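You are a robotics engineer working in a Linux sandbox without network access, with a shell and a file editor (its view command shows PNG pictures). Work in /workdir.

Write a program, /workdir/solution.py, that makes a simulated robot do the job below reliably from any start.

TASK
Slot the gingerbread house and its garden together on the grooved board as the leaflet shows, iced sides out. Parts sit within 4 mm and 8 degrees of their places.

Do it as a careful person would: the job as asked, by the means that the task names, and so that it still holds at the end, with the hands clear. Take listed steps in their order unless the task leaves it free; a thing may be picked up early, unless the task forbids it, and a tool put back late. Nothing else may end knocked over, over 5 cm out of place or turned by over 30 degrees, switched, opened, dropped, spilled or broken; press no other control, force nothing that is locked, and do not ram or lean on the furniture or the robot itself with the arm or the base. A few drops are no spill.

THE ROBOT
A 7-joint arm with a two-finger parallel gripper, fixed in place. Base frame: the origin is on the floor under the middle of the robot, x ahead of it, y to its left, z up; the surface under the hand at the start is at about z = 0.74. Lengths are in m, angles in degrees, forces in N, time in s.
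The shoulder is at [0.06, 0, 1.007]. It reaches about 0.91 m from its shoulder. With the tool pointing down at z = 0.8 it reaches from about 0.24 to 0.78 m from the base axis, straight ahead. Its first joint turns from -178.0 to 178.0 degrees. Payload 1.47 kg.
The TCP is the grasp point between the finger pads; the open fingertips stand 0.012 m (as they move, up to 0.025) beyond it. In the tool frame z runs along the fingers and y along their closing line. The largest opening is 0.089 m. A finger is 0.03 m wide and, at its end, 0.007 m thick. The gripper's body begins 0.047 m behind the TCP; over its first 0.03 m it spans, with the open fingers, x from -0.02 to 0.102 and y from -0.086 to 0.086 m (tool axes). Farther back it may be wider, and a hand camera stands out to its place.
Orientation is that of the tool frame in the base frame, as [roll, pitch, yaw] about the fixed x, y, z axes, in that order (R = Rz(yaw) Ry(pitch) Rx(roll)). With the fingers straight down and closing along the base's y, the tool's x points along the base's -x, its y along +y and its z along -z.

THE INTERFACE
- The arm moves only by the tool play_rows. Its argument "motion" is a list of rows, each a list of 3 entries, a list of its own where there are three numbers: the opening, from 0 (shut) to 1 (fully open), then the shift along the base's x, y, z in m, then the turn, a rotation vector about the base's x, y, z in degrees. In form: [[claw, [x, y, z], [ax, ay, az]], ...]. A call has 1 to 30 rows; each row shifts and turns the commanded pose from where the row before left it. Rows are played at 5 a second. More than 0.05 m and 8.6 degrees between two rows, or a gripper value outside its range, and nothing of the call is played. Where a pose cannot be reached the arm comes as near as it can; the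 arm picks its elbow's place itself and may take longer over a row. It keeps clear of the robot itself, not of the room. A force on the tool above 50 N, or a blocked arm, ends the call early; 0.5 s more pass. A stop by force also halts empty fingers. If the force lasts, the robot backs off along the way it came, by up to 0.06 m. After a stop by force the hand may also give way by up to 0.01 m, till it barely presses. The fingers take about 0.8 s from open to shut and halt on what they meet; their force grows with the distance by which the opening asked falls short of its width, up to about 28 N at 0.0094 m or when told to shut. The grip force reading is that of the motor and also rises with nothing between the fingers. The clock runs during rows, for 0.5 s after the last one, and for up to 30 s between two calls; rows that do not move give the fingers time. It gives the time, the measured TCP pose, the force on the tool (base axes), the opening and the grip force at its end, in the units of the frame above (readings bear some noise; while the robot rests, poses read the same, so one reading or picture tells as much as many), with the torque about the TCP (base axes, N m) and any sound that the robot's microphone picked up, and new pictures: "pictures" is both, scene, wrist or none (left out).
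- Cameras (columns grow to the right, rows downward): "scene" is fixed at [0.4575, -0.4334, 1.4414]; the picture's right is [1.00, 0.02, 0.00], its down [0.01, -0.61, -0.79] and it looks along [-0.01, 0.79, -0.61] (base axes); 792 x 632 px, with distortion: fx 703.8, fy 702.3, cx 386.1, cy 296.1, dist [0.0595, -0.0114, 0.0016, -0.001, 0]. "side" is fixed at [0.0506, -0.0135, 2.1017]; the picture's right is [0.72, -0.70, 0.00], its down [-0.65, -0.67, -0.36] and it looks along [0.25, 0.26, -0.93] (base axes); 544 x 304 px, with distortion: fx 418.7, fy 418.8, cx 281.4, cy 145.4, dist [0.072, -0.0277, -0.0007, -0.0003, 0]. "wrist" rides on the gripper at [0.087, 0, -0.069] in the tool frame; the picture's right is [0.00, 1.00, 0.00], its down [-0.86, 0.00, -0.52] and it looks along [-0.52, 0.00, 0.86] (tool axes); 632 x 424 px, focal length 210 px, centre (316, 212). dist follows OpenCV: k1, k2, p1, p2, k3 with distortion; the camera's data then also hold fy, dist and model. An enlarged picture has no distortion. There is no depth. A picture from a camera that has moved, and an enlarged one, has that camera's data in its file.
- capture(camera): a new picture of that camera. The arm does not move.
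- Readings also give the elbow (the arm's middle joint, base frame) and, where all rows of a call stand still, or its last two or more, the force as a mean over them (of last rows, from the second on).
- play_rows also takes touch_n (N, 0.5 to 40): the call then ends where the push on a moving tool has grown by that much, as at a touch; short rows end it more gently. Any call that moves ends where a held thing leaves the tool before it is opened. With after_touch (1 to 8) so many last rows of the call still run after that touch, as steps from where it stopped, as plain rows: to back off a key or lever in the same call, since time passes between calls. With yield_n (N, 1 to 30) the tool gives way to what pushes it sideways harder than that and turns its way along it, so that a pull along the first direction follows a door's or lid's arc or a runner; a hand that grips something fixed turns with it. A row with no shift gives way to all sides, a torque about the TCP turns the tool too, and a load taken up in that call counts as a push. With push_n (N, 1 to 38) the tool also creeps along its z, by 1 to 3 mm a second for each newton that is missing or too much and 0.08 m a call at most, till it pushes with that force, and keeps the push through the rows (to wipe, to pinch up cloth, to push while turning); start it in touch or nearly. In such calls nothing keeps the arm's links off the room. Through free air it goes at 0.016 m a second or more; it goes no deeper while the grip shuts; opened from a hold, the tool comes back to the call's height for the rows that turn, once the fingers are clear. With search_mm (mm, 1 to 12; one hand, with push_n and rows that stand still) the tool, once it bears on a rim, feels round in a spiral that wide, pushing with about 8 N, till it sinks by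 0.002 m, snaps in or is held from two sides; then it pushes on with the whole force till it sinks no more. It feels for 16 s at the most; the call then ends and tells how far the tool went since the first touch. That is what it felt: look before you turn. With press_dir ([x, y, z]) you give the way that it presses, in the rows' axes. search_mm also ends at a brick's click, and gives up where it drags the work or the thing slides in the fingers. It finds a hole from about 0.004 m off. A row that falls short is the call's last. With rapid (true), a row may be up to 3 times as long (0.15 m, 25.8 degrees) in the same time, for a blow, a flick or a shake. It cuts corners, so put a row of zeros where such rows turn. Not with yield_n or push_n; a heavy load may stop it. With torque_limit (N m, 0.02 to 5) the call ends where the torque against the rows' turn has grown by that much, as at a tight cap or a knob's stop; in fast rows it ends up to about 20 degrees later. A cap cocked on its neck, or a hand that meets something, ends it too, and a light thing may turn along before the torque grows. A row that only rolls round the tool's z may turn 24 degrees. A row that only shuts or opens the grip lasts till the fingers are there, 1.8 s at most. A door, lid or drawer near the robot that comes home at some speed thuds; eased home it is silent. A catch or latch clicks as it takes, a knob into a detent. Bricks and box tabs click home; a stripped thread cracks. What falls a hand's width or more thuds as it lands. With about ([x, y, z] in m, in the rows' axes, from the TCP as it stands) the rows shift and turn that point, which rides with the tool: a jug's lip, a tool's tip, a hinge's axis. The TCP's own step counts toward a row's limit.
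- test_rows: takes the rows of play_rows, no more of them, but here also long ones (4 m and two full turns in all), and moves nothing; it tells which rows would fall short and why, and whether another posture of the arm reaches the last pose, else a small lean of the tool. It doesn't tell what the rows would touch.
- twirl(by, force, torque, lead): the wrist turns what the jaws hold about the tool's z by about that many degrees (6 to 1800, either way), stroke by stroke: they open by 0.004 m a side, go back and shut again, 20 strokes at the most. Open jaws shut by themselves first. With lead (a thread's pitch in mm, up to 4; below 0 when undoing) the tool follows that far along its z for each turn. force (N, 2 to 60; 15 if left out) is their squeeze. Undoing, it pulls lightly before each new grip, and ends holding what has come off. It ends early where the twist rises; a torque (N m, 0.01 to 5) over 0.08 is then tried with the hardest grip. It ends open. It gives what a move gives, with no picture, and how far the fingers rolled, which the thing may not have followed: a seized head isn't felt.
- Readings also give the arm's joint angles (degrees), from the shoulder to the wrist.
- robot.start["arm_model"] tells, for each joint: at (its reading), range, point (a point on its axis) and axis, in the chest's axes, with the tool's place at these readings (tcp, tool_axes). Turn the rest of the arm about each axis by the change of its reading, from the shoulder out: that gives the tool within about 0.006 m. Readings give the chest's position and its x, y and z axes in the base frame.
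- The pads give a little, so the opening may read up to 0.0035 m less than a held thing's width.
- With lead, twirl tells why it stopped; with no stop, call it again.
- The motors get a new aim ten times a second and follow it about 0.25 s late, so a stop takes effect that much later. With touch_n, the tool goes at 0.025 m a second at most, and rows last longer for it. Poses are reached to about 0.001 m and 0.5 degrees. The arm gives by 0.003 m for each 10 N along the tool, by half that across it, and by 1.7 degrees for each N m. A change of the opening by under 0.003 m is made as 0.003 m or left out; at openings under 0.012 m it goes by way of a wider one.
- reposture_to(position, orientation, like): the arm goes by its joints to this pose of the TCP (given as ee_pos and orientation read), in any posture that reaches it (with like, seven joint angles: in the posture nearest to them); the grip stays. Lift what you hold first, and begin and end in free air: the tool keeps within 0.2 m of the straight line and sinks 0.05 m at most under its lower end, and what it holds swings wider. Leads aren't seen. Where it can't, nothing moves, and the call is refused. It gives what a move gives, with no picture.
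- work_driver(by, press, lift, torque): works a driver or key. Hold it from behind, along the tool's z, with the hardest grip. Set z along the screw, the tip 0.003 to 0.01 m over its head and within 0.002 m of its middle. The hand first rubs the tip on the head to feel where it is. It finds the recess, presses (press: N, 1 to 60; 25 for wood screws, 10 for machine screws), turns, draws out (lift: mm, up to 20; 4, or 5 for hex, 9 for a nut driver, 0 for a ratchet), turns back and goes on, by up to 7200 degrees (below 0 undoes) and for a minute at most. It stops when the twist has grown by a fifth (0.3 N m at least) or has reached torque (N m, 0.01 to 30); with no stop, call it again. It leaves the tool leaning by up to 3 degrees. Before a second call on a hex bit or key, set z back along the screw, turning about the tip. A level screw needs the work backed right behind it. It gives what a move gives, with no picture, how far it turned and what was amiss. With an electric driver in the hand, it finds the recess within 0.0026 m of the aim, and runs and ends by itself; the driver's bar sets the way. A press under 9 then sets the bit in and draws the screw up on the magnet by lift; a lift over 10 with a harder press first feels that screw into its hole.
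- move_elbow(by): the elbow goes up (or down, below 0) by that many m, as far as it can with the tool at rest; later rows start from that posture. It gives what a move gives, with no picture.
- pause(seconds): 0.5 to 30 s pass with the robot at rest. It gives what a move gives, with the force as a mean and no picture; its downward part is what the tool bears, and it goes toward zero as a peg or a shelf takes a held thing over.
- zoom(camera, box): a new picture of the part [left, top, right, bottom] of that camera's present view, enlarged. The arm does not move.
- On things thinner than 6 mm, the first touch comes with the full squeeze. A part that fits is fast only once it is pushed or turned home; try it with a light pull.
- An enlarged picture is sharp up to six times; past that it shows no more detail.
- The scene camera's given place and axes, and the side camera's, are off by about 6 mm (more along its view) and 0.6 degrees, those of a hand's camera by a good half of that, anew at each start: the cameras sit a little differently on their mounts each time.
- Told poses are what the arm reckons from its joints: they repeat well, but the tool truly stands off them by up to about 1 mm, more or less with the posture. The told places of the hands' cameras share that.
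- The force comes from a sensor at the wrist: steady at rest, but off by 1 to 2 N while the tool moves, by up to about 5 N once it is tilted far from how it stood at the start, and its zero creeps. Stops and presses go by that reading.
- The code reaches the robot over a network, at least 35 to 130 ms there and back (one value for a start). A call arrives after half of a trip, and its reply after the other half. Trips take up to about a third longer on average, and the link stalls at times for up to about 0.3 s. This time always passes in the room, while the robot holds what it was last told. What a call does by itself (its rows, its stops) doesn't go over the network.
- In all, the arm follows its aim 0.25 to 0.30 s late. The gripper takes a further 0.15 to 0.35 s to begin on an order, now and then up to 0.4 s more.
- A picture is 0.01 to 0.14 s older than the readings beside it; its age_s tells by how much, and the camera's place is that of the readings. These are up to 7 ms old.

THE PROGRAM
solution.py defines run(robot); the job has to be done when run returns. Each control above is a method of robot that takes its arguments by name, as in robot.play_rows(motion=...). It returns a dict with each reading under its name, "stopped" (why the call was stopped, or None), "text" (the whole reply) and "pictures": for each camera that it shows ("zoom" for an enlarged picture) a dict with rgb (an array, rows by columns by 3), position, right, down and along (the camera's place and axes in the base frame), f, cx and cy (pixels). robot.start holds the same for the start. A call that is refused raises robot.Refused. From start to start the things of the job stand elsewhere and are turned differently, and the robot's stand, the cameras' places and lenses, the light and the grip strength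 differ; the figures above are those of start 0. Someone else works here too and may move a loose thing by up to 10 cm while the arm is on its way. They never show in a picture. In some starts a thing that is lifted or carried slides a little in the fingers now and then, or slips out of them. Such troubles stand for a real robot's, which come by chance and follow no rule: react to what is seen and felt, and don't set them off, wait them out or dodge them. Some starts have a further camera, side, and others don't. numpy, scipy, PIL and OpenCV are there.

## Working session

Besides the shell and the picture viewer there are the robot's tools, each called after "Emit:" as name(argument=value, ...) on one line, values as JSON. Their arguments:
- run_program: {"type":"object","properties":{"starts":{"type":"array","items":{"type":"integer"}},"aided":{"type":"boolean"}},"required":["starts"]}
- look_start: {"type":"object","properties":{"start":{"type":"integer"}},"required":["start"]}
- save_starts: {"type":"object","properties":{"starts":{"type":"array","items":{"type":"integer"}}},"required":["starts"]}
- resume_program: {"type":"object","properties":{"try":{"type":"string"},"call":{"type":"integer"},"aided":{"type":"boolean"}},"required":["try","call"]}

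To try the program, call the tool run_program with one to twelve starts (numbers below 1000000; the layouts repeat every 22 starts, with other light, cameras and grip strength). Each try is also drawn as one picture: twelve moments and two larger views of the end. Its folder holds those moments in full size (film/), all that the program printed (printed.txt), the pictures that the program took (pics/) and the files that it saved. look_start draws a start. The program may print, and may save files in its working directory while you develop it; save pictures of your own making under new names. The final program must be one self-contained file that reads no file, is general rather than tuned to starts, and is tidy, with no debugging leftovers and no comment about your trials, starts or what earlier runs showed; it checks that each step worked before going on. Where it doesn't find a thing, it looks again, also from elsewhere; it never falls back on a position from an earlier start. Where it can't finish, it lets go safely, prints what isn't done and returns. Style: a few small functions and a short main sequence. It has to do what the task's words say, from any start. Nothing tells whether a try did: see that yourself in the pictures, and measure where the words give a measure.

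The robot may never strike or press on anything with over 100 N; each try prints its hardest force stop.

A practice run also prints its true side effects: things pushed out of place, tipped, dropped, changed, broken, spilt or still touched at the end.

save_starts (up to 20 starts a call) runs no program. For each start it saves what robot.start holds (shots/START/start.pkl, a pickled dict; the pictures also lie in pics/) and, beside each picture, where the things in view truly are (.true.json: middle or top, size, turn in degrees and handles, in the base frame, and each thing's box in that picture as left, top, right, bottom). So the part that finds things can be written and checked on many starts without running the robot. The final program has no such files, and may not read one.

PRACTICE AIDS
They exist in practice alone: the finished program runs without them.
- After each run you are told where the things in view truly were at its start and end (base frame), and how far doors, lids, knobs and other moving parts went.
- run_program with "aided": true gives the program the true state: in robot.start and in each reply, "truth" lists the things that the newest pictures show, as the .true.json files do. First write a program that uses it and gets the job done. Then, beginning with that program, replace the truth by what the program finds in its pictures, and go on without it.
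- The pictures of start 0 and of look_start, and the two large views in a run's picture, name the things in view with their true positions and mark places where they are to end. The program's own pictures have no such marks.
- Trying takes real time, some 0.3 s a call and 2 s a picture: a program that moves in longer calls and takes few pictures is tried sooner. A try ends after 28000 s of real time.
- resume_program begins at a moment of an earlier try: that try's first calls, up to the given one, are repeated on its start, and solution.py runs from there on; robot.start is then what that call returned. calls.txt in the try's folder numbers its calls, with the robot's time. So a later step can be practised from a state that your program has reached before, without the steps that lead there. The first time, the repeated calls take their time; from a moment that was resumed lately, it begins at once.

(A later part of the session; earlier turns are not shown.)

View /workdir/pics/v.png

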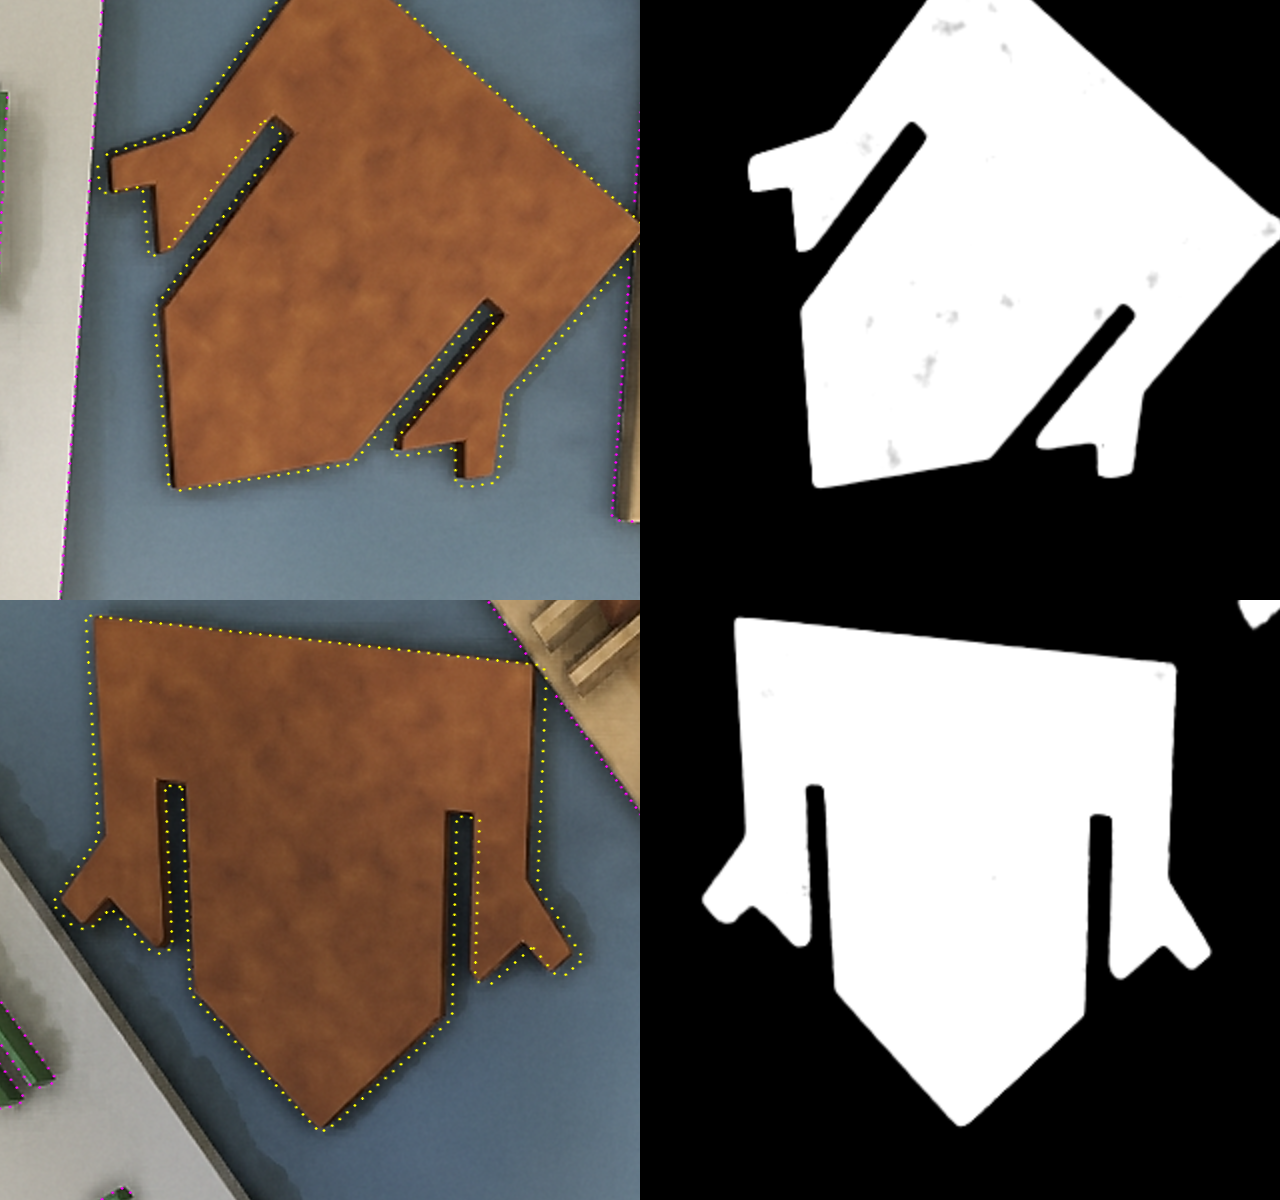

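```bash
cd /workdir && ls && wc -l src/*.py && cat src/a_model.py src/b_vision.py
```

```text
arm0.py
cal3_told.pkl
cal3_tool.pkl
dev.py
ed.py
exp.py
fit_board.py
fit_parts.py
fitdev.py
hook.py
hook_more.py
lg.py
lib_dev.py
main.py
mk.sh
ov.py
pics
rect_parts.py
runs
shots
show.py
solution.py
src
src_v1
start0
t_f.py
t_plan.py
t_search.py
t_survey.py
t_v.py
x_seat.py
  193 src/a_model.py
  294 src/b_vision.py
  208 src/c_arm.py
  207 src/d_table.py
  276 src/e_plan.py
  226 src/f_job.py
 1404 total
"""Builds the gingerbread house and its garden on the grooved board, in the leaflet's order.

Lengths are in mm and angles in degrees; poses are 4 x 4 matrices. A part's frame has its origin
in the middle of its foot, x along it, z up and the iced side toward -y.
"""
import collections
import functools
import heapq
import itertools
import math

import cv2
import numpy as np
from numpy.linalg import inv, norm
from scipy.optimize import least_squares
from scipy.spatial import cKDTree
from scipy.spatial.transform import Rotation


# ---------------------------------------------------------------- geometry

def pose(x=0, y=0, z=0, rx=0, ry=0, rz=0):
    matrix = np.eye(4)
    matrix[:3, :3] = Rotation.from_euler('xyz', [rx, ry, rz], degrees=True).as_matrix()
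    matrix[:3, 3] = x, y, z
    return matrix


def moved(matrix, points):
    return np.asarray(points, float) @ matrix[:3, :3].T + matrix[:3, 3]


def shifted(matrix, shift):
    """The pose, or poses, shifted along the base's axes."""
    matrix = matrix.copy()
    matrix[..., :3, 3] += shift
    return matrix


def raised(matrix, height):
    return shifted(matrix, (0, 0, height))


def turn_between(a, b):
    return Rotation.from_matrix(b[:3, :3] @ a[:3, :3].T).as_rotvec(degrees=True)


def turned(matrix, turn, pivot):
    """The pose turned by a rotation vector about a point of the base frame."""
    spin = np.eye(4)
    spin[:3, :3] = Rotation.from_rotvec(turn, degrees=True).as_matrix()
    spin[:3, 3] = pivot - spin[:3, :3] @ pivot
    return spin @ matrix


def apart(a, b):
    return norm(b[:3, 3] - a[:3, 3]), norm(turn_between(a, b))


def line(a, b, step):
    """Poses from a (left out) to b, at most step mm and 8 degrees apart."""
    shift, turn = b[:3, 3] - a[:3, 3], turn_between(a, b)
    count = max(1, math.ceil(max(norm(shift) / step, norm(turn) / min(8, step))))
    return [shifted(turned(a, turn * t, a[:3, 3]), shift * t) for t in np.arange(1, count + 1) / count]


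def prism(outline, low, high, axis=1):
    outline = np.array(outline, float)
    return np.stack([np.insert(outline, axis, low, 1), np.insert(outline, axis, high, 1)])


def box(x0, x1, y0, y1, z0, z1):
    return prism([(x0, y0), (x1, y0), (x1, y1), (x0, y1)], z0, z1, axis=2)


def mirrored(half):
    return half + [(-x, z) for x, z in half[::-1] if x]


def oblong(x, y):
    return [(-x, y), (-x, -y), (x, -y), (x, y), (-x, y)]


def inside(outline, spacing):
    """A grid of points within a flat outline."""
    outline = np.float32(outline)
    spans = (np.arange(low + spacing / 2, high, spacing) for low, high in zip(outline.min(0), outline.max(0)))
    points = [p for p in itertools.product(*spans) if cv2.pointPolygonTest(outline, np.float32(p), False) > 0]
    return np.reshape(points, (-1, 2))


def skin(solid, spacing):
    """Points spread over the surface of a prism."""
    axis = np.argmax(np.abs(solid[1, 0] - solid[0, 0]))
    flat, (low, high) = np.delete(solid[0], axis, 1), solid[:, 0, axis]
    rim = np.vstack([np.linspace(a, b, int(norm(b - a) // spacing) + 1, endpoint=False)
                     for a, b in zip(flat, np.roll(flat, -1, 0))])
    levels = np.linspace(low, high, max(2, round((high - low) / spacing)))
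    return np.vstack([*prism(inside(flat, spacing), low, high, axis), *(np.insert(rim, axis, v, 1) for v in levels)])


# ---------------------------------------------------------------- the kit

THICK = 7
OUTLINES = {
    'gable': mirrored([(62, 0), (62, 56.5), (76.7, 76), (70.6, 82.2), (62, 73.5), (48.3, 87), (46.2, 84.5),
                       (46.2, 40), (37.8, 40), (37.8, 97.4), (0, 135)]),
    'wall': mirrored([(37.8, 0), (37.8, 41), (46.2, 41), (46.2, 0), (65, 0), (65, 78)]),
    'roof': mirrored([(70, 0), (70, 85)]),
    'short tree': mirrored([(33, 0), (33, 10), (22, 34), (26, 34), (15, 66), (6.2, 66), (4.2, 63), (4.2, 33)]),
    'tall tree': mirrored([(0, 34), (4.2, 34), (4.2, 0), (33, 0), (33, 10), (22, 34), (26, 34), (15, 66), (18, 66),
                           (0, 98)]),
    'fence': mirrored([(32, 0), (32, 30), (24, 38), (16, 30), (8, 38), (0, 30)]),
    'dog': [(-28, 0), (28, 0), (28, 10), (16, 10), (16, 36), (31, 39), (32, 49), (23, 50), (19, 60), (13, 51), (7, 37),
            (-15, 35), (-22, 49), (-28, 46), (-23, 28), (-27, 10)],
    'chimney': mirrored([(0, 14), (14, 0), (18, 0), (18, 42)]),
}
RACKS = ((315, 53.0, ('fence', 'short tree', 'tall tree', 'wall', 'roof', 'window gable')),    # length, pitch, contents
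         (275, 56.25, ('fence', 'dog', 'wall', 'roof', 'door gable')))
GROOVES = ((-45, 67, 63, [(-27, 27)]), (-45, -17, 63, [(-27, 27)]),             # x, y, end stops, rails
           (98, 45, 34, [(-30, -9), (9, 30)]), (100, -50, 29, [(-27, 27)]),
           (-105, -80, 33, [(-27, 27)]), (15, -80, 33, [(-27, 27)]))
HOUSE = pose(-45, 25)
HOOK = (62, 73.5)                       # the notch of a gable in which a roof's lower edge rests
TABLE_Z = 740
FLAT = (3, 3, 0, 0, 0, 2)               # likely errors (x, y, z, rx, ry, rz) of a thing that stands on the table,
RACKED = (0.5, 0.5, 0, 2, 0, 0.5)       # of a part as it came in its rack,
LOOSE = (5, 1.5, 1.5, 3, 2, 1.5)        # of a part that has been handled,
SURE = (0.3, 0.3, 0.3, 0.3, 0.3, 0.3)   # and of one that has since been seen from all sides


class Thing:
    """Prisms by colour, at a pose that rides with a parent; surround is a line on the bare table round it."""

    def __init__(self, name, solids, local, parent=None, surround=(), spacing=6):
        self.name, self.solids, self.local, self.parent, self.surround = name, solids, local, parent, surround
        self.points = {colour: np.vstack([skin(s, spacing) for s in group]) for colour, group in solids.items()}
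        self.cloud = np.vstack([np.zeros((0, 3)), *self.points.values()])
        self.slack, self.grooves = FLAT, []

    @property
    def pose(self):
        return self.local if self.parent is None else self.parent.pose @ self.local

    def hand_over(self, parent, at):
        self.parent, self.local = parent, at if parent is None else inv(parent.pose) @ at


def make_part(name, local, parent=None):
    kind = 'gable' if 'gable' in name else name
    half = 12 if kind == 'chimney' else THICK / 2
    solids = {'brown': [prism(OUTLINES[kind], -half, half)]}
    if kind == 'chimney':
        solids['icing'] = [box(-17, 17, -11, 11, 42, 43.5)]
    part = Thing(name, solids, local, parent, oblong(30, 24))
    part.kind, part.slack = kind, RACKED if parent else FLAT
    part.middle = np.array([0, 0, np.max(OUTLINES[kind], 0)[1] / 2])
    part.span = 150 + 2 * part.middle[2]            # how much a close picture of it shows
    part.missed = []                    # grips that failed where it now lies
    return part


def rail(side, gap, width, height):
    return np.array([(gap, 0), (gap + width, 0), (gap + width, height), (gap + 2, height), (gap, height - 2.6)]) * (side, 1)


def make_board():
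    rails = []
    for (x, y, stop, spans), side in itertools.product(GROOVES, (1, -1)):
        rails += [prism(rail(side, 4, 4, 8.8) + (y, 0), x + a, x + b, axis=0) for a, b in spans]
        rails.append(prism(rail(side, stop, 4, 7) + (x, 0), y - 6, y + 6))
    plate = mirrored([(145, -100), (150, -95), (150, 95), (145, 100)])
    solids = {'green': rails, 'white': [prism(plate, -8, 0, axis=2)]}
    board = Thing('board', solids, pose(z=TABLE_Z + 10), surround=oblong(162, 112), spacing=10)
    board.grooves = [(pose(x, y), stop) for x, y, stop, _ in GROOVES]
    return board


def make_rack(length, pitch, names):
    places = pitch * (np.arange(len(names)) - (len(names) - 1) / 2)
    rails = [prism(rail(side, 4.5, 5, 12) + (y, 0), -50, 50, axis=0) for y in places for side in (1, -1)]
    solids = {'wood': [box(-55, 55, -length / 2, length / 2, -7, 0), *rails]}
    rack = Thing('rack', solids, pose(z=TABLE_Z + 8), surround=oblong(80, length / 2 + 12), spacing=10)
    rack.grooves = [(pose(y=y), 100) for y in places]
    return [rack] + [make_part(name, pose(y=y), rack) for y, name in zip(places, names)]


def make_leaflet():
    sheet = prism([(0, 0), (2, 0), (143, 265), (141, 265)], -210, 210, axis=0)
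    surround = [(-230, 30), (-230, -15), (0, -15), (230, -15), (230, 30)]
    return Thing('leaflet', {'white': [sheet]}, pose(z=TABLE_Z), surround=surround, spacing=15)


# ---------------------------------------------------------------- vision

LAYERS = ('icing', 'brown', 'green', 'wood', 'white')       # each is taken to hide those after it


def ramp(value, low, high):
    return np.clip((value - low) / (high - low), 0, 1)


def colour_maps(rgb):
    """How well each pixel fits each material, from 0 to 1."""
    smooth = cv2.GaussianBlur(rgb, (0, 0), 0.8) + 4
    red, blue = np.log(smooth[..., 0] / smooth[..., 1]), np.log(smooth[..., 2] / smooth[..., 1])
    brown = ramp(red + 0.6 * blue, 0.02, 0.14) * ramp(red, 0.2, 0.35)
    table = ramp(blue - red, 0.04, 0.2) * ramp(blue, -0.12, -0.02)
    white = (1 - table) * ramp(np.hypot(red, blue), 0.34, 0.2) * ramp(smooth[..., 1], 55, 95)
    return {'brown': brown, 'table': table, 'white': white, 'icing': white,
            'green': ramp(-red - blue, 0.2, 0.55) * ramp(-red, 0.05, 0.2),
            'wood': (1 - brown) * ramp(-blue, 0.12, 0.28) * ramp(red, 0, 0.1)}


def told_pose(picture):
    matrix = np.eye(4)
    matrix[:3] = np.stack([picture[key] for key in ('right', 'down', 'along', 'position')], 1) * (1, 1, 1, 1000)
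    return matrix


class View:
    """A picture by a camera that rides on a carrier; blockers are convex solids that hide things from it."""

    def __init__(self, picture, camera, carrier, blockers):
        self.rgb = picture['rgb'].astype(np.float32)
        self.maps = colour_maps(self.rgb)
        self.focal = np.array([picture['f'], picture.get('fy', picture['f'])])
        self.centre = np.array([picture['cx'], picture['cy']]) - 0.5
        self.radial = picture.get('dist', (0, 0))[:2]
        self.size = np.array(self.rgb.shape[1::-1])
        self.camera, self.carrier, self.blockers = camera, carrier, blockers

    @property
    def pose(self):
        return self.carrier @ self.camera.local

    def project(self, frame, points):
        """Pixels of points given in a frame; what lies behind the camera falls far outside."""
        seen = moved(inv(self.pose) @ frame, points)
        flat = seen[..., :2] / np.maximum(seen[..., 2:], 1)
        square = np.minimum((flat ** 2).sum(-1, keepdims=True), 1.5)
        return flat * (1 + self.radial[0] * square + self.radial[1] * square ** 2) * self.focal + self.centre

    def facing(self, thing):
        """The direction from a thing to the camera, in the thing's axes."""
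        toward = moved(inv(thing.pose), self.pose[:3, 3])
        return toward / norm(toward)

    def covered(self, things=()):
        """Mask of what the hand and these things hide."""
        mask = np.zeros(self.size[::-1], np.uint8)
        solids = [moved(thing.pose, solid) for thing in things for group in thing.solids.values() for solid in group]
        for solid in self.blockers + solids:
            pixels = self.project(np.eye(4), solid.reshape(-1, 3)).clip(-9e4, 9e4)
            cv2.fillConvexPoly(mask, cv2.convexHull(pixels.astype(np.int32)), 1)
        return mask


def sample(image, pixels, border=cv2.BORDER_REPLICATE):
    pixels = pixels.astype(np.float32)
    return cv2.remap(image, pixels[..., 0], pixels[..., 1], cv2.INTER_LINEAR, borderMode=border)


def contour(view, frame, solid, mask):
    """Paints a prism into the mask. Returns points on its contour and the contour's normals in the picture."""
    corners = view.project(frame, solid)
    if np.abs(corners).max() > 9e3:
        return np.zeros((0, 3)), np.zeros((0, 2))
    count = solid.shape[1]
    i = np.arange(count)
    j = (i + 1) % count
    faces = [corners[0], corners[1, ::-1], *np.stack([corners[0, j], corners[0, i], corners[1, i], corners[1, j]], 1)]
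    for face in faces:
        cv2.fillPoly(mask, [np.round(face * 16).astype(np.int32)], 1, shift=4)
    facing = np.array([cv2.contourArea(face.astype(np.float32), True) > 0 for face in faces])
    sides = facing[2:]
    a, b = np.vstack([np.c_[i, j][sides != facing[0]], np.c_[i, j][sides != facing[1]] + count,
                      np.c_[j, j + count][sides != sides[j]]]).T
    corners, solid = corners.reshape(-1, 2), solid.reshape(-1, 3)
    along = corners[b] - corners[a]
    counts = np.minimum((norm(along, axis=1) + 1) // 5, 200).astype(int)
    edge = np.repeat(np.arange(len(a)), counts)
    t = ((np.arange(len(edge)) - np.repeat(np.cumsum(counts) - counts, counts) + 0.5) / counts[edge])[:, None]
    normals = along[edge, ::-1] * (1, -1) / norm(along[edge], axis=1, keepdims=True)
    return solid[a[edge]] * (1 - t) + solid[b[edge]] * t, normals


def outlines(view, things):
    """Yields (thing, colour, points, pixels, outward normals) where a thing should border on another colour."""
    hidden = view.covered()
    for colour in LAYERS:
        mask = np.zeros_like(hidden)
        found = [(thing, [contour(view, thing.pose, solid, mask) for solid in thing.solids[colour]])
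                 for thing in things if colour in thing.solids and (colour != 'icing' or view.facing(thing)[2] > 0.2)]
        blocked = cv2.dilate(hidden, np.ones((7, 7), np.uint8))
        for thing, pieces in found:
            points, normals = (np.vstack(column) for column in zip(*pieces))
            pixels = view.project(thing.pose, points)
            keep = ((pixels > 6) & (pixels < view.size - 7)).all(1)
            if colour == 'brown' and thing.parent is not None and thing.parent.grooves:
                keep &= moved(thing.local, points)[:, 2] > 12                    # a foot is behind rails
            if colour == 'white':
                keep &= points[:, 2] > -1                                        # the board's side may lie in shade
            points, pixels, normals = points[keep], pixels[keep], normals[keep]
            at = lambda image, shift: image[tuple(np.round(pixels + shift * normals).astype(int).T[::-1])].astype(int)
            outward = (at(mask, -2) - at(mask, 2)) * (1 - at(blocked, 0))
            keep = outward != 0
            if keep.any():
                yield thing, colour, points[keep], pixels[keep], (normals * outward[:, None])[keep]
        hidden |= mask


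def find_edges(view, colour, pixels, normals, reach):
    """How far along each normal the colour truly ends, and whether it was seen to."""
    steps = np.arange(-reach - 5, reach + 5.1, 0.5)
    probes = pixels[:, None] + steps[:, None] * normals[:, None]
    fall = cv2.filter2D(sample(view.maps[colour], probes), -1, np.sign(np.arange(6., -7, -1))[None] / 6)
    best = 10 + np.argmax((fall * (1 - 0.3 * (steps / reach) ** 2))[:, 10:-10], 1)
    rows = np.arange(len(pixels))
    window = sample(view.rgb, probes)[rows[:, None], best[:, None] + np.arange(-6, 7)]
    contrast = window[:, :2].mean(1) - window[:, -2:].mean(1)
    slope = np.einsum('nkc,nc->nk', -np.diff(window, axis=1), contrast).clip(0) ** 2
    return steps[best] + slope @ np.arange(-2.75, 3, 0.5) / (slope.sum(1) + 1e-9), fall[rows, best] > 0.35


def fit(views, things, freedom, reaches=(12, 6, 3)):
    """Moves the things in freedom ({thing: likely x, y, z, rx, ry, rz}) till the outlines meet the pictures.

    Returns for each thing the share of its outline that was met; of a hidden thing, 0.4."""
    first = {thing: thing.local for thing in freedom}
    scale = np.concatenate([np.array(likely, float) for likely in freedom.values()])
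    free = scale > 0
    watched = [thing for thing in things if thing in freedom or thing.parent in freedom]

    def errors(guess, matches):
        steps = np.zeros(len(scale))
        steps[free] = guess * scale[free]
        for thing, step in zip(freedom, steps.reshape(-1, 6)):
            thing.local = first[thing] @ pose(*step)
        return [((view.project(thing.pose, points) - goals) * normals).sum(1)
                for view, thing, points, goals, normals in matches]

    def costs(guess, matches, softness):
        miss = np.concatenate(errors(guess, matches) + [np.zeros(0)]) / softness
        return np.r_[np.sign(miss) * np.sqrt(np.log1p(miss ** 2)), guess * 1.5]

    guess = np.zeros(free.sum())
    for reach in reaches:
        matches, expected, met = [], dict.fromkeys(things, 0), dict.fromkeys(things, 0)
        for view in views:
            for thing, colour, points, pixels, normals in outlines(view, things):
                if thing in watched:
                    shift, seen = find_edges(view, colour, pixels, normals, reach)
                    goals = pixels + shift[:, None] * normals
                    matches.append((view, thing, points[seen], goals[seen], normals[seen]))
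                    expected[thing] += len(points)
        guess = least_squares(costs, guess, args=(matches, max(0.7, reach / 5)), max_nfev=10).x
        for match, miss in zip(matches, errors(guess, matches)):
            met[match[1]] += (np.abs(miss) < 1.5).sum()
    return {thing: (met[thing] + 4) / (expected[thing] + 10) for thing in watched}


def clues(family):
    """Flat layers (colour, height, points) of a thing and its riders, and of the bare table round it."""
    root = family[0]
    layers = {}
    for thing in family:
        for colour, points in thing.points.items():
            points = moved(inv(root.pose) @ thing.pose, points)
            points = points[(points[:, 2] < 140) & ((points[:, 2] > 0) | (colour != 'brown'))]
            band = np.ceil(points[:, 2] / 20)
            for level in np.unique(band):
                layers.setdefault((colour, level), []).append(points[band == level])
    found = [(colour, root.pose[2, 3] + np.vstack(group)[:, 2].mean(), np.vstack(group)[:, :2])
             for (colour, _), group in layers.items()]
    ring = np.vstack([np.linspace(a, b, 15) for a, b in zip(root.surround, root.surround[1:])])
    return found + [('table', TABLE_Z, ring)]


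def level_grid(centre, radius, cell):
    span = np.arange(-radius, radius, cell)
    return np.concatenate(np.meshgrid(centre[0] + span, centre[1] + span, [0]), axis=2)


def survey_map(views, images, weights, grid, height):
    """The weighted mean, over the views, of what their images show at a level grid."""
    pixels = [view.project(pose(z=height), grid) for view in views]
    total = sum(sample(i * w, p, cv2.BORDER_CONSTANT) for i, w, p in zip(images, weights, pixels))
    return total / (0.3 + sum(sample(w, p, cv2.BORDER_CONSTANT) for w, p in zip(weights, pixels)))


def search(family, views, centre, radius, cell, known):
    """Tries every place and heading on the table round centre, passing over what is known. Gives the best pose."""
    layers = clues(family)
    half = int(max(norm(points, axis=1).max() for _, _, points in layers) / cell) + 2
    grid = level_grid(centre, radius + half * cell, cell)
    clear = [1 - view.covered(known).astype(np.float32) for view in views]
    evidence = [survey_map(views, [view.maps[colour] for view in views], clear, grid, z) for colour, z, _ in layers]
    best = (0, family[0].pose)
    for heading in range(0, 360, 5):
        scores = {}
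        for (colour, _, points), layer in zip(layers, evidence):
            kernel = np.zeros((2 * half + 1, 2 * half + 1), np.float32)
            cells = np.round(points @ pose(rz=heading)[:2, :2].T / cell).astype(int) + half
            np.add.at(kernel, tuple(cells.T[::-1]), 1 / len(points))
            scores.setdefault(colour, []).append(cv2.filter2D(layer, -1, kernel, borderType=cv2.BORDER_CONSTANT))
        total = np.prod([np.mean(group, 0) + 0.3 * (colour == 'green') for colour, group in scores.items()], 0)
        total *= norm(grid[..., :2] - centre[:2], axis=2) < radius
        at = np.unravel_index(total.argmax(), total.shape)
        if total[at] > best[0]:
            best = (total[at], pose(*grid[at][:2], family[0].pose[2, 3], rz=heading))
    return best[1]


def stray(view, known, corners):
    """A map of gingerbread that nothing known explains: 1 there, -1 elsewhere, 0 where it cannot be told."""
    pixels = np.dstack(np.meshgrid(*map(np.arange, view.size)))
    rays = np.insert((pixels - view.centre) / view.focal, 2, 1, axis=2) @ view.pose[:3, :3].T
    edges = np.insert(corners, 2, TABLE_Z, 1) - view.pose[:3, 3]
    sides = np.cross(edges, np.roll(edges, -1, 0))
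    on_top = (rays @ sides.T * (sides @ edges.mean(0)) > 0).all(2)                # the floor may be brown too
    blocked = cv2.dilate(view.covered(known), np.ones((5, 5), np.uint8))
    return np.minimum(2 * view.maps['brown'] - 1, on_top) * (1 - blocked)


def sightings(views, maps, centre):
    """Places where the views' maps agree on stray gingerbread, the largest first."""
    grid = level_grid(centre, 600, 6)
    heights = TABLE_Z + np.arange(6, 180, 12)
    votes = np.array([sum(sample(image, view.project(pose(z=z), grid), cv2.BORDER_CONSTANT)
                          for view, image in zip(views, maps)) - (z - TABLE_Z) / 400 for z in heights])
    score = cv2.GaussianBlur((votes.max(0) - 1.2).clip(0), (0, 0), 3)
    while score.max() > 0.04:
        at = np.unravel_index(score.argmax(), score.shape)
        yield grid[at] + (0, 0, heights[votes[:, at[0], at[1]].argmax()])
        score *= norm(grid - grid[at], axis=2) > 100


def tumble(part, views, maps, centre):
    """Tries a part every way round near centre, and improves the poses that cover most stray gingerbread."""
    random = np.random.default_rng(0)
    face, depth = inside(OUTLINES[part.kind], 2), np.ptp(part.cloud[:, 1])
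    points = np.insert(random.choice(face, 150), 1, depth * (random.random(150) - 0.5), 1) - part.middle
    area, side = 4 * len(face), depth * math.sqrt(4 * len(face))

    def judge(turns, places):
        spread = points @ turns.transpose(0, 2, 1)
        places[:, 2] = np.maximum(places[:, 2], TABLE_Z + 1 - spread[..., 2].min(1))
        scores = 0
        for view, image in zip(views, maps):
            rays = places - view.pose[:3, 3]
            square = np.abs((rays * turns[..., 1]).sum(1)) / norm(rays, axis=1)
            seen = sample(image, view.project(np.eye(4), spread + places[:, None]), cv2.BORDER_CONSTANT)
            scores += seen.mean(1) * (area * square + side * np.sqrt(1 - square ** 2)) / (rays ** 2).sum(1)
        return scores

    angles = random.uniform(-180, 180, (3000, 3))
    angles[:2000, 1] = random.choice((-90, 0, 90, 180), 2000)
    angles[:2000, 0] = random.choice((-90, 0, 90, 180), 2000)
    turns = Rotation.from_euler('yxz', angles, degrees=True).as_matrix()
    places = centre + random.normal(size=(3000, 3)) * (15, 15, 30)
    scores = judge(turns, places)
    for size in np.geomspace(14, 1.5, 7):
        for _ in range(6 + int(40 / size)):
            steps = random.normal(size=(len(scores), 6)) * size * random.random((len(scores), 1))
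            new = Rotation.from_rotvec(steps[:, 3:], degrees=True).as_matrix() @ turns, places + steps[:, :3]
            new_scores = judge(*new)
            better = new_scores > scores
            turns[better], places[better], scores[better] = new[0][better], new[1][better], new_scores[better]
        best = np.argsort(-scores)[:int(0.5 * len(scores))]
        turns, places, scores = turns[best], places[best], scores[best]
    return [np.vstack([np.c_[turn, place - turn @ part.middle], (0, 0, 0, 1)]) for turn, place in zip(turns, places)]


def shows_icing(part, views, maps):
    """Whether the iced side is the -y face, going by the middle of the face that the views see best."""
    patch = np.stack(np.meshgrid(np.arange(-30, 30, 0.5), 0, np.arange(22, 60, 0.5)), -1)[0]
    plain, seen = np.zeros(2), np.zeros(2)
    for view, image in zip(views, maps):
        toward = view.facing(part)[1]
        image = sample(image, view.project(part.pose, patch + (0, math.copysign(THICK / 2, toward), 0)))
        plain[int(toward > 0)] += toward ** 2 * (image > 0).sum()
        seen[int(toward > 0)] += toward ** 2 * (image != 0).sum()
    face = seen.argmax()
    return (plain[face] < 0.975 * seen[face]) == (face == 0)
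```

```bash
cd /workdir && cat src/c_arm.py src/d_table.py
```

```text
# ---------------------------------------------------------------- the arm

SHOULDER = np.array([60, 0, 1007])
STRETCH = 632                           # the most that is asked of the arm, from shoulder to wrist
OPEN, TIP = 89, 22.5                    # the jaws' largest opening; shut fingertips beyond the TCP
DOWN = pose(rx=180)


class Trouble(Exception):
    """The job cannot go on."""


class Mishap(Exception):
    """A move went wrong, and may be tried again."""


def tip_at(opening):
    return TIP - 10.5 * (opening / OPEN) ** 2


def hand_boxes(opening):
    """The hand as boxes (x0, x1, y0, y1, z0, z1) in the tool frame; the last two are its camera."""
    half, tip, link = opening / 2, tip_at(opening), 55 + 0.35 * opening
    finger = [(-16, 16, half, half + 7, tip - 40, tip), (-8, 8, half + 7, half + 14, -14, tip - 8.5),
              (-14, 14, half, half + 17, -47, -14)]
    return np.array(finger + [(x0, x1, -y1, -y0, z0, z1) for x0, x1, y0, y1, z0, z1 in finger] + [
        (-7, 7, -link, link, -65, -38), (-27, 27, -53, 53, -70, -48), (-38, 38, -53, 53, -150, -70),
        (-58, -35, -20, 20, -120, -82), (-45, 45, -45, 45, -300, -150),
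        (37, 90, -7, 7, -135, -90), (76, 110, -13, 13, -100, -66)])


def posture(tools):
    """How far the arm is stretched, and how far its last joint is rolled, at these poses."""
    x, y, z = np.einsum('...i,...ij->j...', tools[..., :3, 3] - 247 * tools[..., :3, 2] - SHOULDER, tools[..., :3, :3])
    return np.hypot(z, np.hypot(x, y) - 76), np.degrees(np.arctan2(y, x))


def clearance(tool, opening, cloud, floor=TABLE_Z):
    """The gap, up to 30, between the hand or the wrist joint and the nearest of the points, or the table."""
    boxes = hand_boxes(opening)
    points = moved(inv(tool), cloud)
    near = points[(np.abs(points - (25, 0, -140)) < (115, 116, 195)).all(1), None]
    gaps = norm(np.maximum(boxes[:, ::2] - near, near - boxes[:, 1::2]).clip(0), axis=2)
    lowest = np.minimum(boxes[:, ::2] * tool[2, :3], boxes[:, 1::2] * tool[2, :3]).sum(1).min() + tool[2, 3]
    roll = math.radians(posture(tool)[1])
    wrist = moved(tool, (-76 * math.cos(roll), -76 * math.sin(roll), -247))
    return min(gaps.min(initial=30), lowest - floor, norm(cloud - wrist, axis=1).min(initial=wrist[2] - TABLE_Z) - 58)


def within_reach(tool, pivot):
    """The pose, leant toward the robot about a point of the tool frame as far as the reach needs."""
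    pivot = moved(tool, pivot)
    axis = np.cross(pivot - SHOULDER, (0, 0, 1))
    for _ in range(120):
        if posture(tool)[0] <= STRETCH:
            break
        tool = turned(tool, 0.5 * axis / norm(axis), pivot)
    return tool


def to_polar(tool):
    """Bearing, radius and height of a pose, with its roll and its two leans as seen from the first joint."""
    x, y, z = tool[:3, 3] - SHOULDER * (1, 1, 0)
    bearing = math.degrees(math.atan2(y, x))
    axes = (pose(rz=-bearing) @ tool @ DOWN)[:3, :3]
    return np.array([bearing, math.hypot(x, y), z, *Rotation.from_matrix(axes).as_euler('zyx', degrees=True)])


def from_polar(bearing, radius, z, roll=0, lean_in=0, lean_aside=0):
    return (pose(*SHOULDER[:2], rz=bearing) @ pose(radius, 0, z, rx=lean_aside) @ pose(ry=lean_in) @ pose(rz=roll)
            @ DOWN)


def crossing(start, end, height, pivot):
    """A straight way from above one pose to above another, on which the hand never rolls past its stop."""
    a, b = to_polar(start), to_polar(end)
    count = math.ceil(max(norm((end - start)[:2, 3]) / 30, *np.abs(b - a)[3:] / (7, 5, 5), 1))
    poses = []
    for t in np.linspace(0, 1, count + 1):
        bearing, radius = to_polar(shifted(start, (end - start)[:3, 3] * t))[:2]
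        radius = max(radius, min(a[1], b[1], 450))
        poses.append(within_reach(from_polar(bearing, radius, height, *(a + (b - a) * t)[3:]), pivot))
    return poses


def rows_through(start, poses, opening):
    """The rows of a motion through the poses, rounded as the robot takes them, and the poses that they lead to."""
    rows, aims = [], [start]
    for goal in poses:
        shift, turn = (goal - aims[-1])[:3, 3].round(1), turn_between(aims[-1], goal).round(1)
        rows.append([round(opening / OPEN, 2), (shift / 1000).tolist(), turn.tolist()])
        aims.append(shifted(turned(aims[-1], turn, aims[-1][:3, 3]), shift))
    return rows, aims


class Arm:
    """Moves the hand, keeps track of the pose it was last told to take, and takes the pictures."""

    def __init__(self, robot):
        self.robot, self.opening = robot, 30
        self.load = None                # the width of what is held
        self.hand = Thing('hand', {}, np.eye(4))
        self.take(robot.start)
        self.aim = self.hand.pose
        pictures = robot.start['pictures']
        self.cameras = {'wrist': Thing('camera', {}, inv(self.aim) @ told_pose(pictures['wrist'])),
                        'scene': Thing('camera', {}, told_pose(pictures['scene']))}

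    def take(self, reading):
        self.hand.local = pose(*np.multiply(reading['ee_pos'], 1000), *reading['orientation'])
        self.width, self.joints = reading['width'] * 1000, reading['joint angles']

    def follow(self, poses, settle=2, **options):
        """Goes through the poses. Returns False if something stopped the hand on the way."""
        poses = list(poses)
        poses += [poses[-1] if poses else self.aim] * settle
        for first in range(0, len(poses), 30):
            rows, aims = rows_through(self.aim, poses[first:first + 30], self.opening)
            reading = self.robot.play_rows(motion=rows, **options)
            self.take(reading)
            self.aim = aims[-1]
            stopped = reading['stopped'] or 'out of reach' * ('out of reach' in reading['text'])
            if 'line' in stopped:
                passed = [p for a, b in zip(aims, aims[1:]) for p in line(a, b, 0.25)]
                self.aim = min(passed, key=lambda p: sum(apart(p, self.hand.pose)))
            elif stopped:
                self.aim = self.hand.pose
            if self.load and ('left the tool' in stopped or self.width < self.load - 3):
                self.load = None
                raise Mishap('it slipped out of the fingers')
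            if stopped:
                return False
        return True

    def move(self, goal, step=10, **options):
        return self.follow(line(self.aim, goal, step), **options)

    def press(self, poses, force, **options):
        """Goes through the poses, at whatever height keeps up a downward force."""
        self.follow(poses, settle=0, push_n=force, press_dir=[0, 0, -1], **options)
        self.aim = self.hand.pose

    def set_jaws(self, opening):
        self.opening = min(opening, OPEN)
        if not self.follow([], settle=3):
            self.follow([], settle=3)

    def glide(self, goal, pivot=(0, 0, TIP), step=10, **options):
        """A straight move, leaning where the reach needs it."""
        return self.through([within_reach(stop, pivot) for stop in line(self.aim, goal, step)], **options)

    def through(self, stops, **options):
        return self.follow([p for a, b in zip([self.aim] + stops, stops) for p in line(a, b, 45)], **options)

    def route(self, start, goal, height, pivot=(0, 0, TIP)):
        """Up to the height, across, and down to the goal."""
        height = max(height, start[2, 3], goal[2, 3])
        up, down = ([within_reach(stop, pivot) for stop in line(end, raised(end, height - end[2, 3]), 30)]
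                    for end in (start, goal))
        return up + crossing(start, goal, height, pivot)[1:-1] + down[::-1] + [within_reach(goal, pivot)]

    def travel(self, goal, height, pivot=(0, 0, TIP)):
        if not self.through(self.route(self.aim, goal, height, pivot)):
            self.reposture()
            if not self.through(self.route(self.aim, goal, height, pivot)):
                raise Mishap('the hand was stopped on its way')
        self.aim = shifted(self.aim, (self.hand.pose - self.aim)[:3, 3] / 4)      # keeps the reckoning from drifting

    def can_go(self, first, second):
        """Whether the arm can get to one pose and from there to another."""
        stops = [self.route(a, b, max(a[2, 3], b[2, 3]) + 60) for a, b in ((self.aim, first), (first, second))]
        poses = [way[int(i)] for way in stops for i in np.linspace(0, len(way) - 1, 15)]
        return 'would fall short' not in self.robot.test_rows(motion=rows_through(self.aim, poses, self.opening)[0])

    def reposture(self):
        """Goes high up and brings the arm back to its usual posture."""
        self.glide(raised(self.aim, max(0, 1080 - self.aim[2, 3])), step=25)
        bearing, radius, height, roll = to_polar(self.aim)[:4]
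        goal = from_polar(bearing, np.clip(radius, 450, 550), height, np.clip(roll, -150, 150))
        angles = Rotation.from_matrix(goal[:3, :3]).as_euler('xyz', degrees=True)
        self.take(self.robot.reposture_to(position=(goal[:3, 3] / 1000).tolist(), orientation=angles.tolist(),
                                          like=[bearing, 0, 0, 110, 0, 50, -roll]))
        self.aim = self.hand.pose

    def untwist(self):
        """Puts the posture right, should a move have flipped the wrist or swung the shoulder round."""
        if abs(self.joints[4]) > 90 or self.joints[5] < -20 or abs(self.joints[2]) > 135:
            self.reposture()

    def view(self, camera, picture):
        blockers = [moved(self.hand.pose, box(*limits)) for limits in hand_boxes(self.width)]
        if camera == 'wrist':
            return View(picture, self.cameras[camera], self.hand.pose, blockers[:-2])
        return View(picture, self.cameras[camera], np.eye(4), blockers)

    def look(self, camera='wrist'):
        return self.view(camera, self.robot.capture(camera=camera)['pictures'][camera])

    def look_closely(self, camera, point, span):
        """An enlarged picture that shows span mm round the point, as far as the camera's view goes."""
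        whole = self.view(camera, self.robot.start['pictures'][camera])
        middle = whole.project(np.eye(4), point)
        size = whole.size * np.clip(span * whole.focal[1] / norm(point - whole.pose[:3, 3]) / whole.size[1], 1 / 6, 0.9)
        corner = np.clip(middle - size / 2, 0, whole.size - size)
        limits = [int(value) for value in (*corner, *(corner + size))]
        return self.view(camera, self.robot.zoom(camera=camera, box=limits)['pictures']['zoom'])


# ---------------------------------------------------------------- what stands where

SEEN = 0.45                             # a thing is there if this share of its outline is met
CLEAR = 0.6                             # and surely so, if this share is
FIXED = (0, 0, 0, 0, 0, 0)
STAND_ERROR = (6, 6, 10, 0.6, 0.6, 0.6)


class Table:
    """The things found so far, and the corners of the table's top."""

    def __init__(self, arm):
        self.arm, self.things = arm, []
        self.board = make_board()
        self.corners = self.walls = np.zeros((0, 3))

    def family(self, root):
        return [root] + [thing for thing in self.things if thing.parent is root]

    def others(self, *left_out):
        return [thing for thing in self.things if thing not in left_out]

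    def cloud(self, near, *left_out, radius=330):
        points = np.vstack([self.walls] + [moved(thing.pose, thing.cloud) for thing in self.others(*left_out)])
        return points[norm(points[:, :2] - near[:2, 3], axis=1) < radius]

    def top(self):
        return max([TABLE_Z + 140] + [moved(thing.pose, thing.cloud)[:, 2].max()
                                      for thing in self.things if thing.name != 'leaflet'])

    def overview(self, bearing, spread, radius=450):
        """Pictures of the table from high up, to both sides of the bearing."""
        side = 1 if to_polar(self.arm.aim)[0] > bearing else -1
        views = []
        for offset in (side * spread, 0, -side * spread):
            self.arm.travel(from_polar(bearing + offset, radius, 1050, lean_in=5 - radius / 10), 1050)
            views.append(self.arm.look())
        return views

    def look_round(self, point, span=None, spread=130):
        """Pictures of a point from four sides; with a span, enlarged ones."""
        bearing, radius = to_polar(pose(*point))[:2]
        height = self.top() + 90
        cloud = self.cloud(pose(*point), radius=600)
        views = []
        for aside, out in ((spread, 0), (0, 0.7 * spread), (-spread, 0), (0, -0.7 * spread)):
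            for inward in (110, 160, 210, 260):
                reach = np.clip(radius + out - inward, 330, 620)
                eye = from_polar(bearing + math.degrees(aside / radius) * (1.4 - inward / 275), reach, height,
                                 lean_in=max(out / 7 - 18, (300 - reach) / 5))
                if clearance(eye, self.arm.opening, cloud) > 29:
                    break
            self.arm.through(self.arm.route(self.arm.aim, eye, height))
            views.append(self.arm.look_closely('wrist', point, span) if span else self.arm.look())
        return views

    def recognise(self, root, views, centre, radius, freedom=()):
        """Searches the pictures for a thing that stands on the table. Tells whether its outline is truly there."""
        family, before = self.family(root), root.local
        passed_over = self.others(*family)
        small = root.name == 'chimney'
        for _ in range(3 if small else 1):
            found, fits = search(family, views, centre, radius, min(5 if small else 8, radius / 25), passed_over), []
            for turn in (0, 45, 90, 135) if small else (0,):
                root.local = found @ pose(rz=turn)
                met = fit(views, self.things, {root: (8, 8, 0, 0, 0, 20 if small else 6), **dict(freedom)},
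                          (8, 5, 3) if small else (14, 7, 4, 3))
                fits.append((np.median(list(met.values())), root.local))
            share, root.local = max(fits, key=lambda tried: tried[0])
            if share > SEEN:
                return True
            passed_over.append(Thing('decoy', root.solids, root.pose))
        root.local = before
        return False

    def find(self, family, views, centre, radius, freedom=()):
        """Adds a thing, looking again from other places until it is found."""
        self.things = self.others(*family) + family
        for elsewhere in ((45, 330), (15, 450), (65, 400), None):
            if self.recognise(family[0], views, centre, radius, freedom):
                return
            if elsewhere:
                views = self.overview(to_polar(pose(*centre))[0], *elsewhere)
        raise Trouble(f'the {family[0].name} was not found')

    def map_top(self, views):
        """Finds the corners of the table's top, and takes there to be walls at its far edges."""
        grid = level_grid(self.board.pose[:3, 3], 900, 10)
        clear = [1 - view.covered(self.things).astype(np.float32) for view in views]
        bare = survey_map(views, [view.maps['table'] for view in views], clear, grid, TABLE_Z) > 0.45
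        _, patches = cv2.connectedComponents(cv2.morphologyEx(np.uint8(bare), cv2.MORPH_OPEN, np.ones((5, 5), np.uint8)))
        things = self.cloud(self.board.pose, radius=900)[:, :2]
        beside = patches[cKDTree(things).query(grid[..., :2], distance_upper_bound=40)[0] < 40]
        points = np.vstack([grid[np.isin(patches, beside[beside > 0]), :2], things])
        self.corners = cv2.boxPoints(cv2.minAreaRect(points.astype(np.float32)))
        self.walls = np.array([(*foot, z) for a, b in zip(self.corners, np.roll(self.corners, -1, 0))
                               if a[0] * b[1] > a[1] * b[0] for foot in np.linspace(a, b, int(norm(b - a) / 25))
                               for z in range(TABLE_Z, 1300, 25)])

    def survey(self):
        """Finds everything, and measures on the board how the cameras truly sit."""
        arm, board = self.arm, self.board
        first = [arm.view(camera, arm.robot.start['pictures'][camera]) for camera in arm.cameras]
        mount = {arm.cameras['wrist']: (4, 4, 5, 0.5, 0.5, 0.5)}
        board.local = search([board], first, (450, 0), 750, 8, [])
        views = self.overview(to_polar(board.pose)[0], 30)
        scene = arm.look('scene')
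        self.find([board], views + [scene], board.pose[:3, 3], 300, {**mount, arm.cameras['scene']: STAND_ERROR})
        bearing, radius = to_polar(board.pose)[:2]
        near = []
        for roll in (-120, -40, 40, 120):
            arm.travel(from_polar(bearing, radius - 30, 930, roll), 930)
            near.append(arm.look())
        fit(views + near, [board], {board: (8, 8, 0.7, 0.2, 0.2, 4), **mount}, (12, 6, 3, 3))
        centre = board.pose[:3, 3]
        for rack in RACKS:
            self.find(make_rack(*rack), views, centre, 560)
        self.find([make_leaflet()], views, centre, 400)
        self.find([make_part('chimney', pose(z=TABLE_Z))], views, centre, 650)
        roots = {thing: FIXED for thing in self.things if thing.parent is None}
        fit([scene], self.things, {arm.cameras['scene']: STAND_ERROR, **roots}, (16, 8, 3, 3))
        self.map_top(views + near)

    def measure(self, thing, views):
        """Fits a thing, and what it stands in, to pictures. Gives the share of its outline that was met."""
        before = {member: member.local for member in (thing.parent, thing) if member}
        share, best = 0, before
        for reaches in ((3, 3), (12, 6, 3)):
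            met = fit(views, self.things, {member: member.slack for member in before}, reaches)[thing]
            if met > share * 1.15:
                share, best = met, {member: member.local for member in before} if met > SEEN else before
            for member in before:
                member.local = before[member]
        for member in before:
            member.local = best[member]
        return share

    def track(self, thing):
        """Measures a thing from where the hand is. If it is gone, finds it anew and returns False."""
        views = [self.arm.look()]
        root = thing.parent or thing
        if self.measure(thing, views) > SEEN:
            return True
        if root.grooves and self.measure(root, views) < SEEN:
            self.find(self.family(root), views, root.pose[:3, 3], 130)
        elif not thing.grooves and (thing.slack != FLAT or not self.recognise(thing, views, thing.pose[:3, 3], 130)):
            self.locate(thing)
        return False

    def confirm(self, part, views):
        """Tells whether a part is about where it is thought to be, and measures it if so."""
        part.slack = LOOSE
        found = self.measure(part, views) > CLEAR
        part.slack = SURE
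        return found

    def best_fit(self, part, views, guesses):
        """The share of its outline that is met, and the pose, where a part fits best near one of the guesses."""
        before, fits = part.pose, []
        for guess in guesses:
            part.hand_over(part.parent, guess)
            fits.append((fit(views, self.things, {part: (6, 4, 4, 5, 5, 5)}, (16, 8, 4))[part], part.pose))
        part.hand_over(part.parent, before)
        return max(fits, key=lambda tried: tried[0])

    def locate(self, part, *guesses):
        """Finds a part, whichever way it lies, trying first where it was and the guessed poses. Gives the wide views."""
        guesses = [part.pose, *guesses]
        known = [thing for thing in self.others(part) if not thing.grooves]
        for centre, spread in ((moved(part.pose, part.middle), 130), (self.board.pose[:3, 3], 280)):
            views = self.look_round(centre, None, spread)
            share, guess = self.best_fit(part, views, guesses)
            places = sightings(views, [stray(view, known, self.corners) for view in views], centre)
            for place in [moved(guess, part.middle)] * int(share > SEEN) + list(itertools.islice(places, 3)):
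                if self.identify(part, self.look_round(place, part.span), known, place, guesses):
                    return views
        raise Trouble(f'the {part.name} was not found again')

    def identify(self, part, views, known, place, guesses):
        """Finds how a part lies near a place. Tells whether it is truly there."""
        maps = [stray(view, known, self.corners) for view in views]
        guesses = [guess for guess in guesses if norm(moved(guess, part.middle) - place) < 60]
        tumbled = []
        for guess in tumble(part, views, maps, place):
            if len(tumbled) < 8 and all(max(apart(guess, other)) > 12 for other in tumbled):
                tumbled.append(guess)
        slid = [guess @ pose(x) for guess in guesses for x in (0, -12, 12)]
        share, found = self.best_fit(part, views, slid + tumbled)
        if share < SEEN:
            return False
        part.hand_over(None, found)
        part.slack = SURE
        alike = [guess for guess in guesses if abs(guess[:3, 1] @ found[:3, 1]) > 0.95]
        if part.kind in ('gable', 'wall', 'roof'):
            right = alike[0][:3, 1] @ found[:3, 1] > 0 if alike else shows_icing(part, views, maps)
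            part.local = found @ pose(rz=0 if right else 180)
        return True

    def review(self, parts, views):
        """Finds anew those of the parts that the views show to have been pushed or knocked away."""
        for part in parts:
            share = fit(views, self.things, {part: (0.1,) * 6}, (4,))[part]
            better, guess = self.best_fit(part, views, [part.pose @ pose(x) for x in (0, -20, 20)])
            if share < 0.3 or better > max(SEEN, 1.15 * share) and max(apart(guess, part.pose)) > 3:
                self.locate(part, guess)
```

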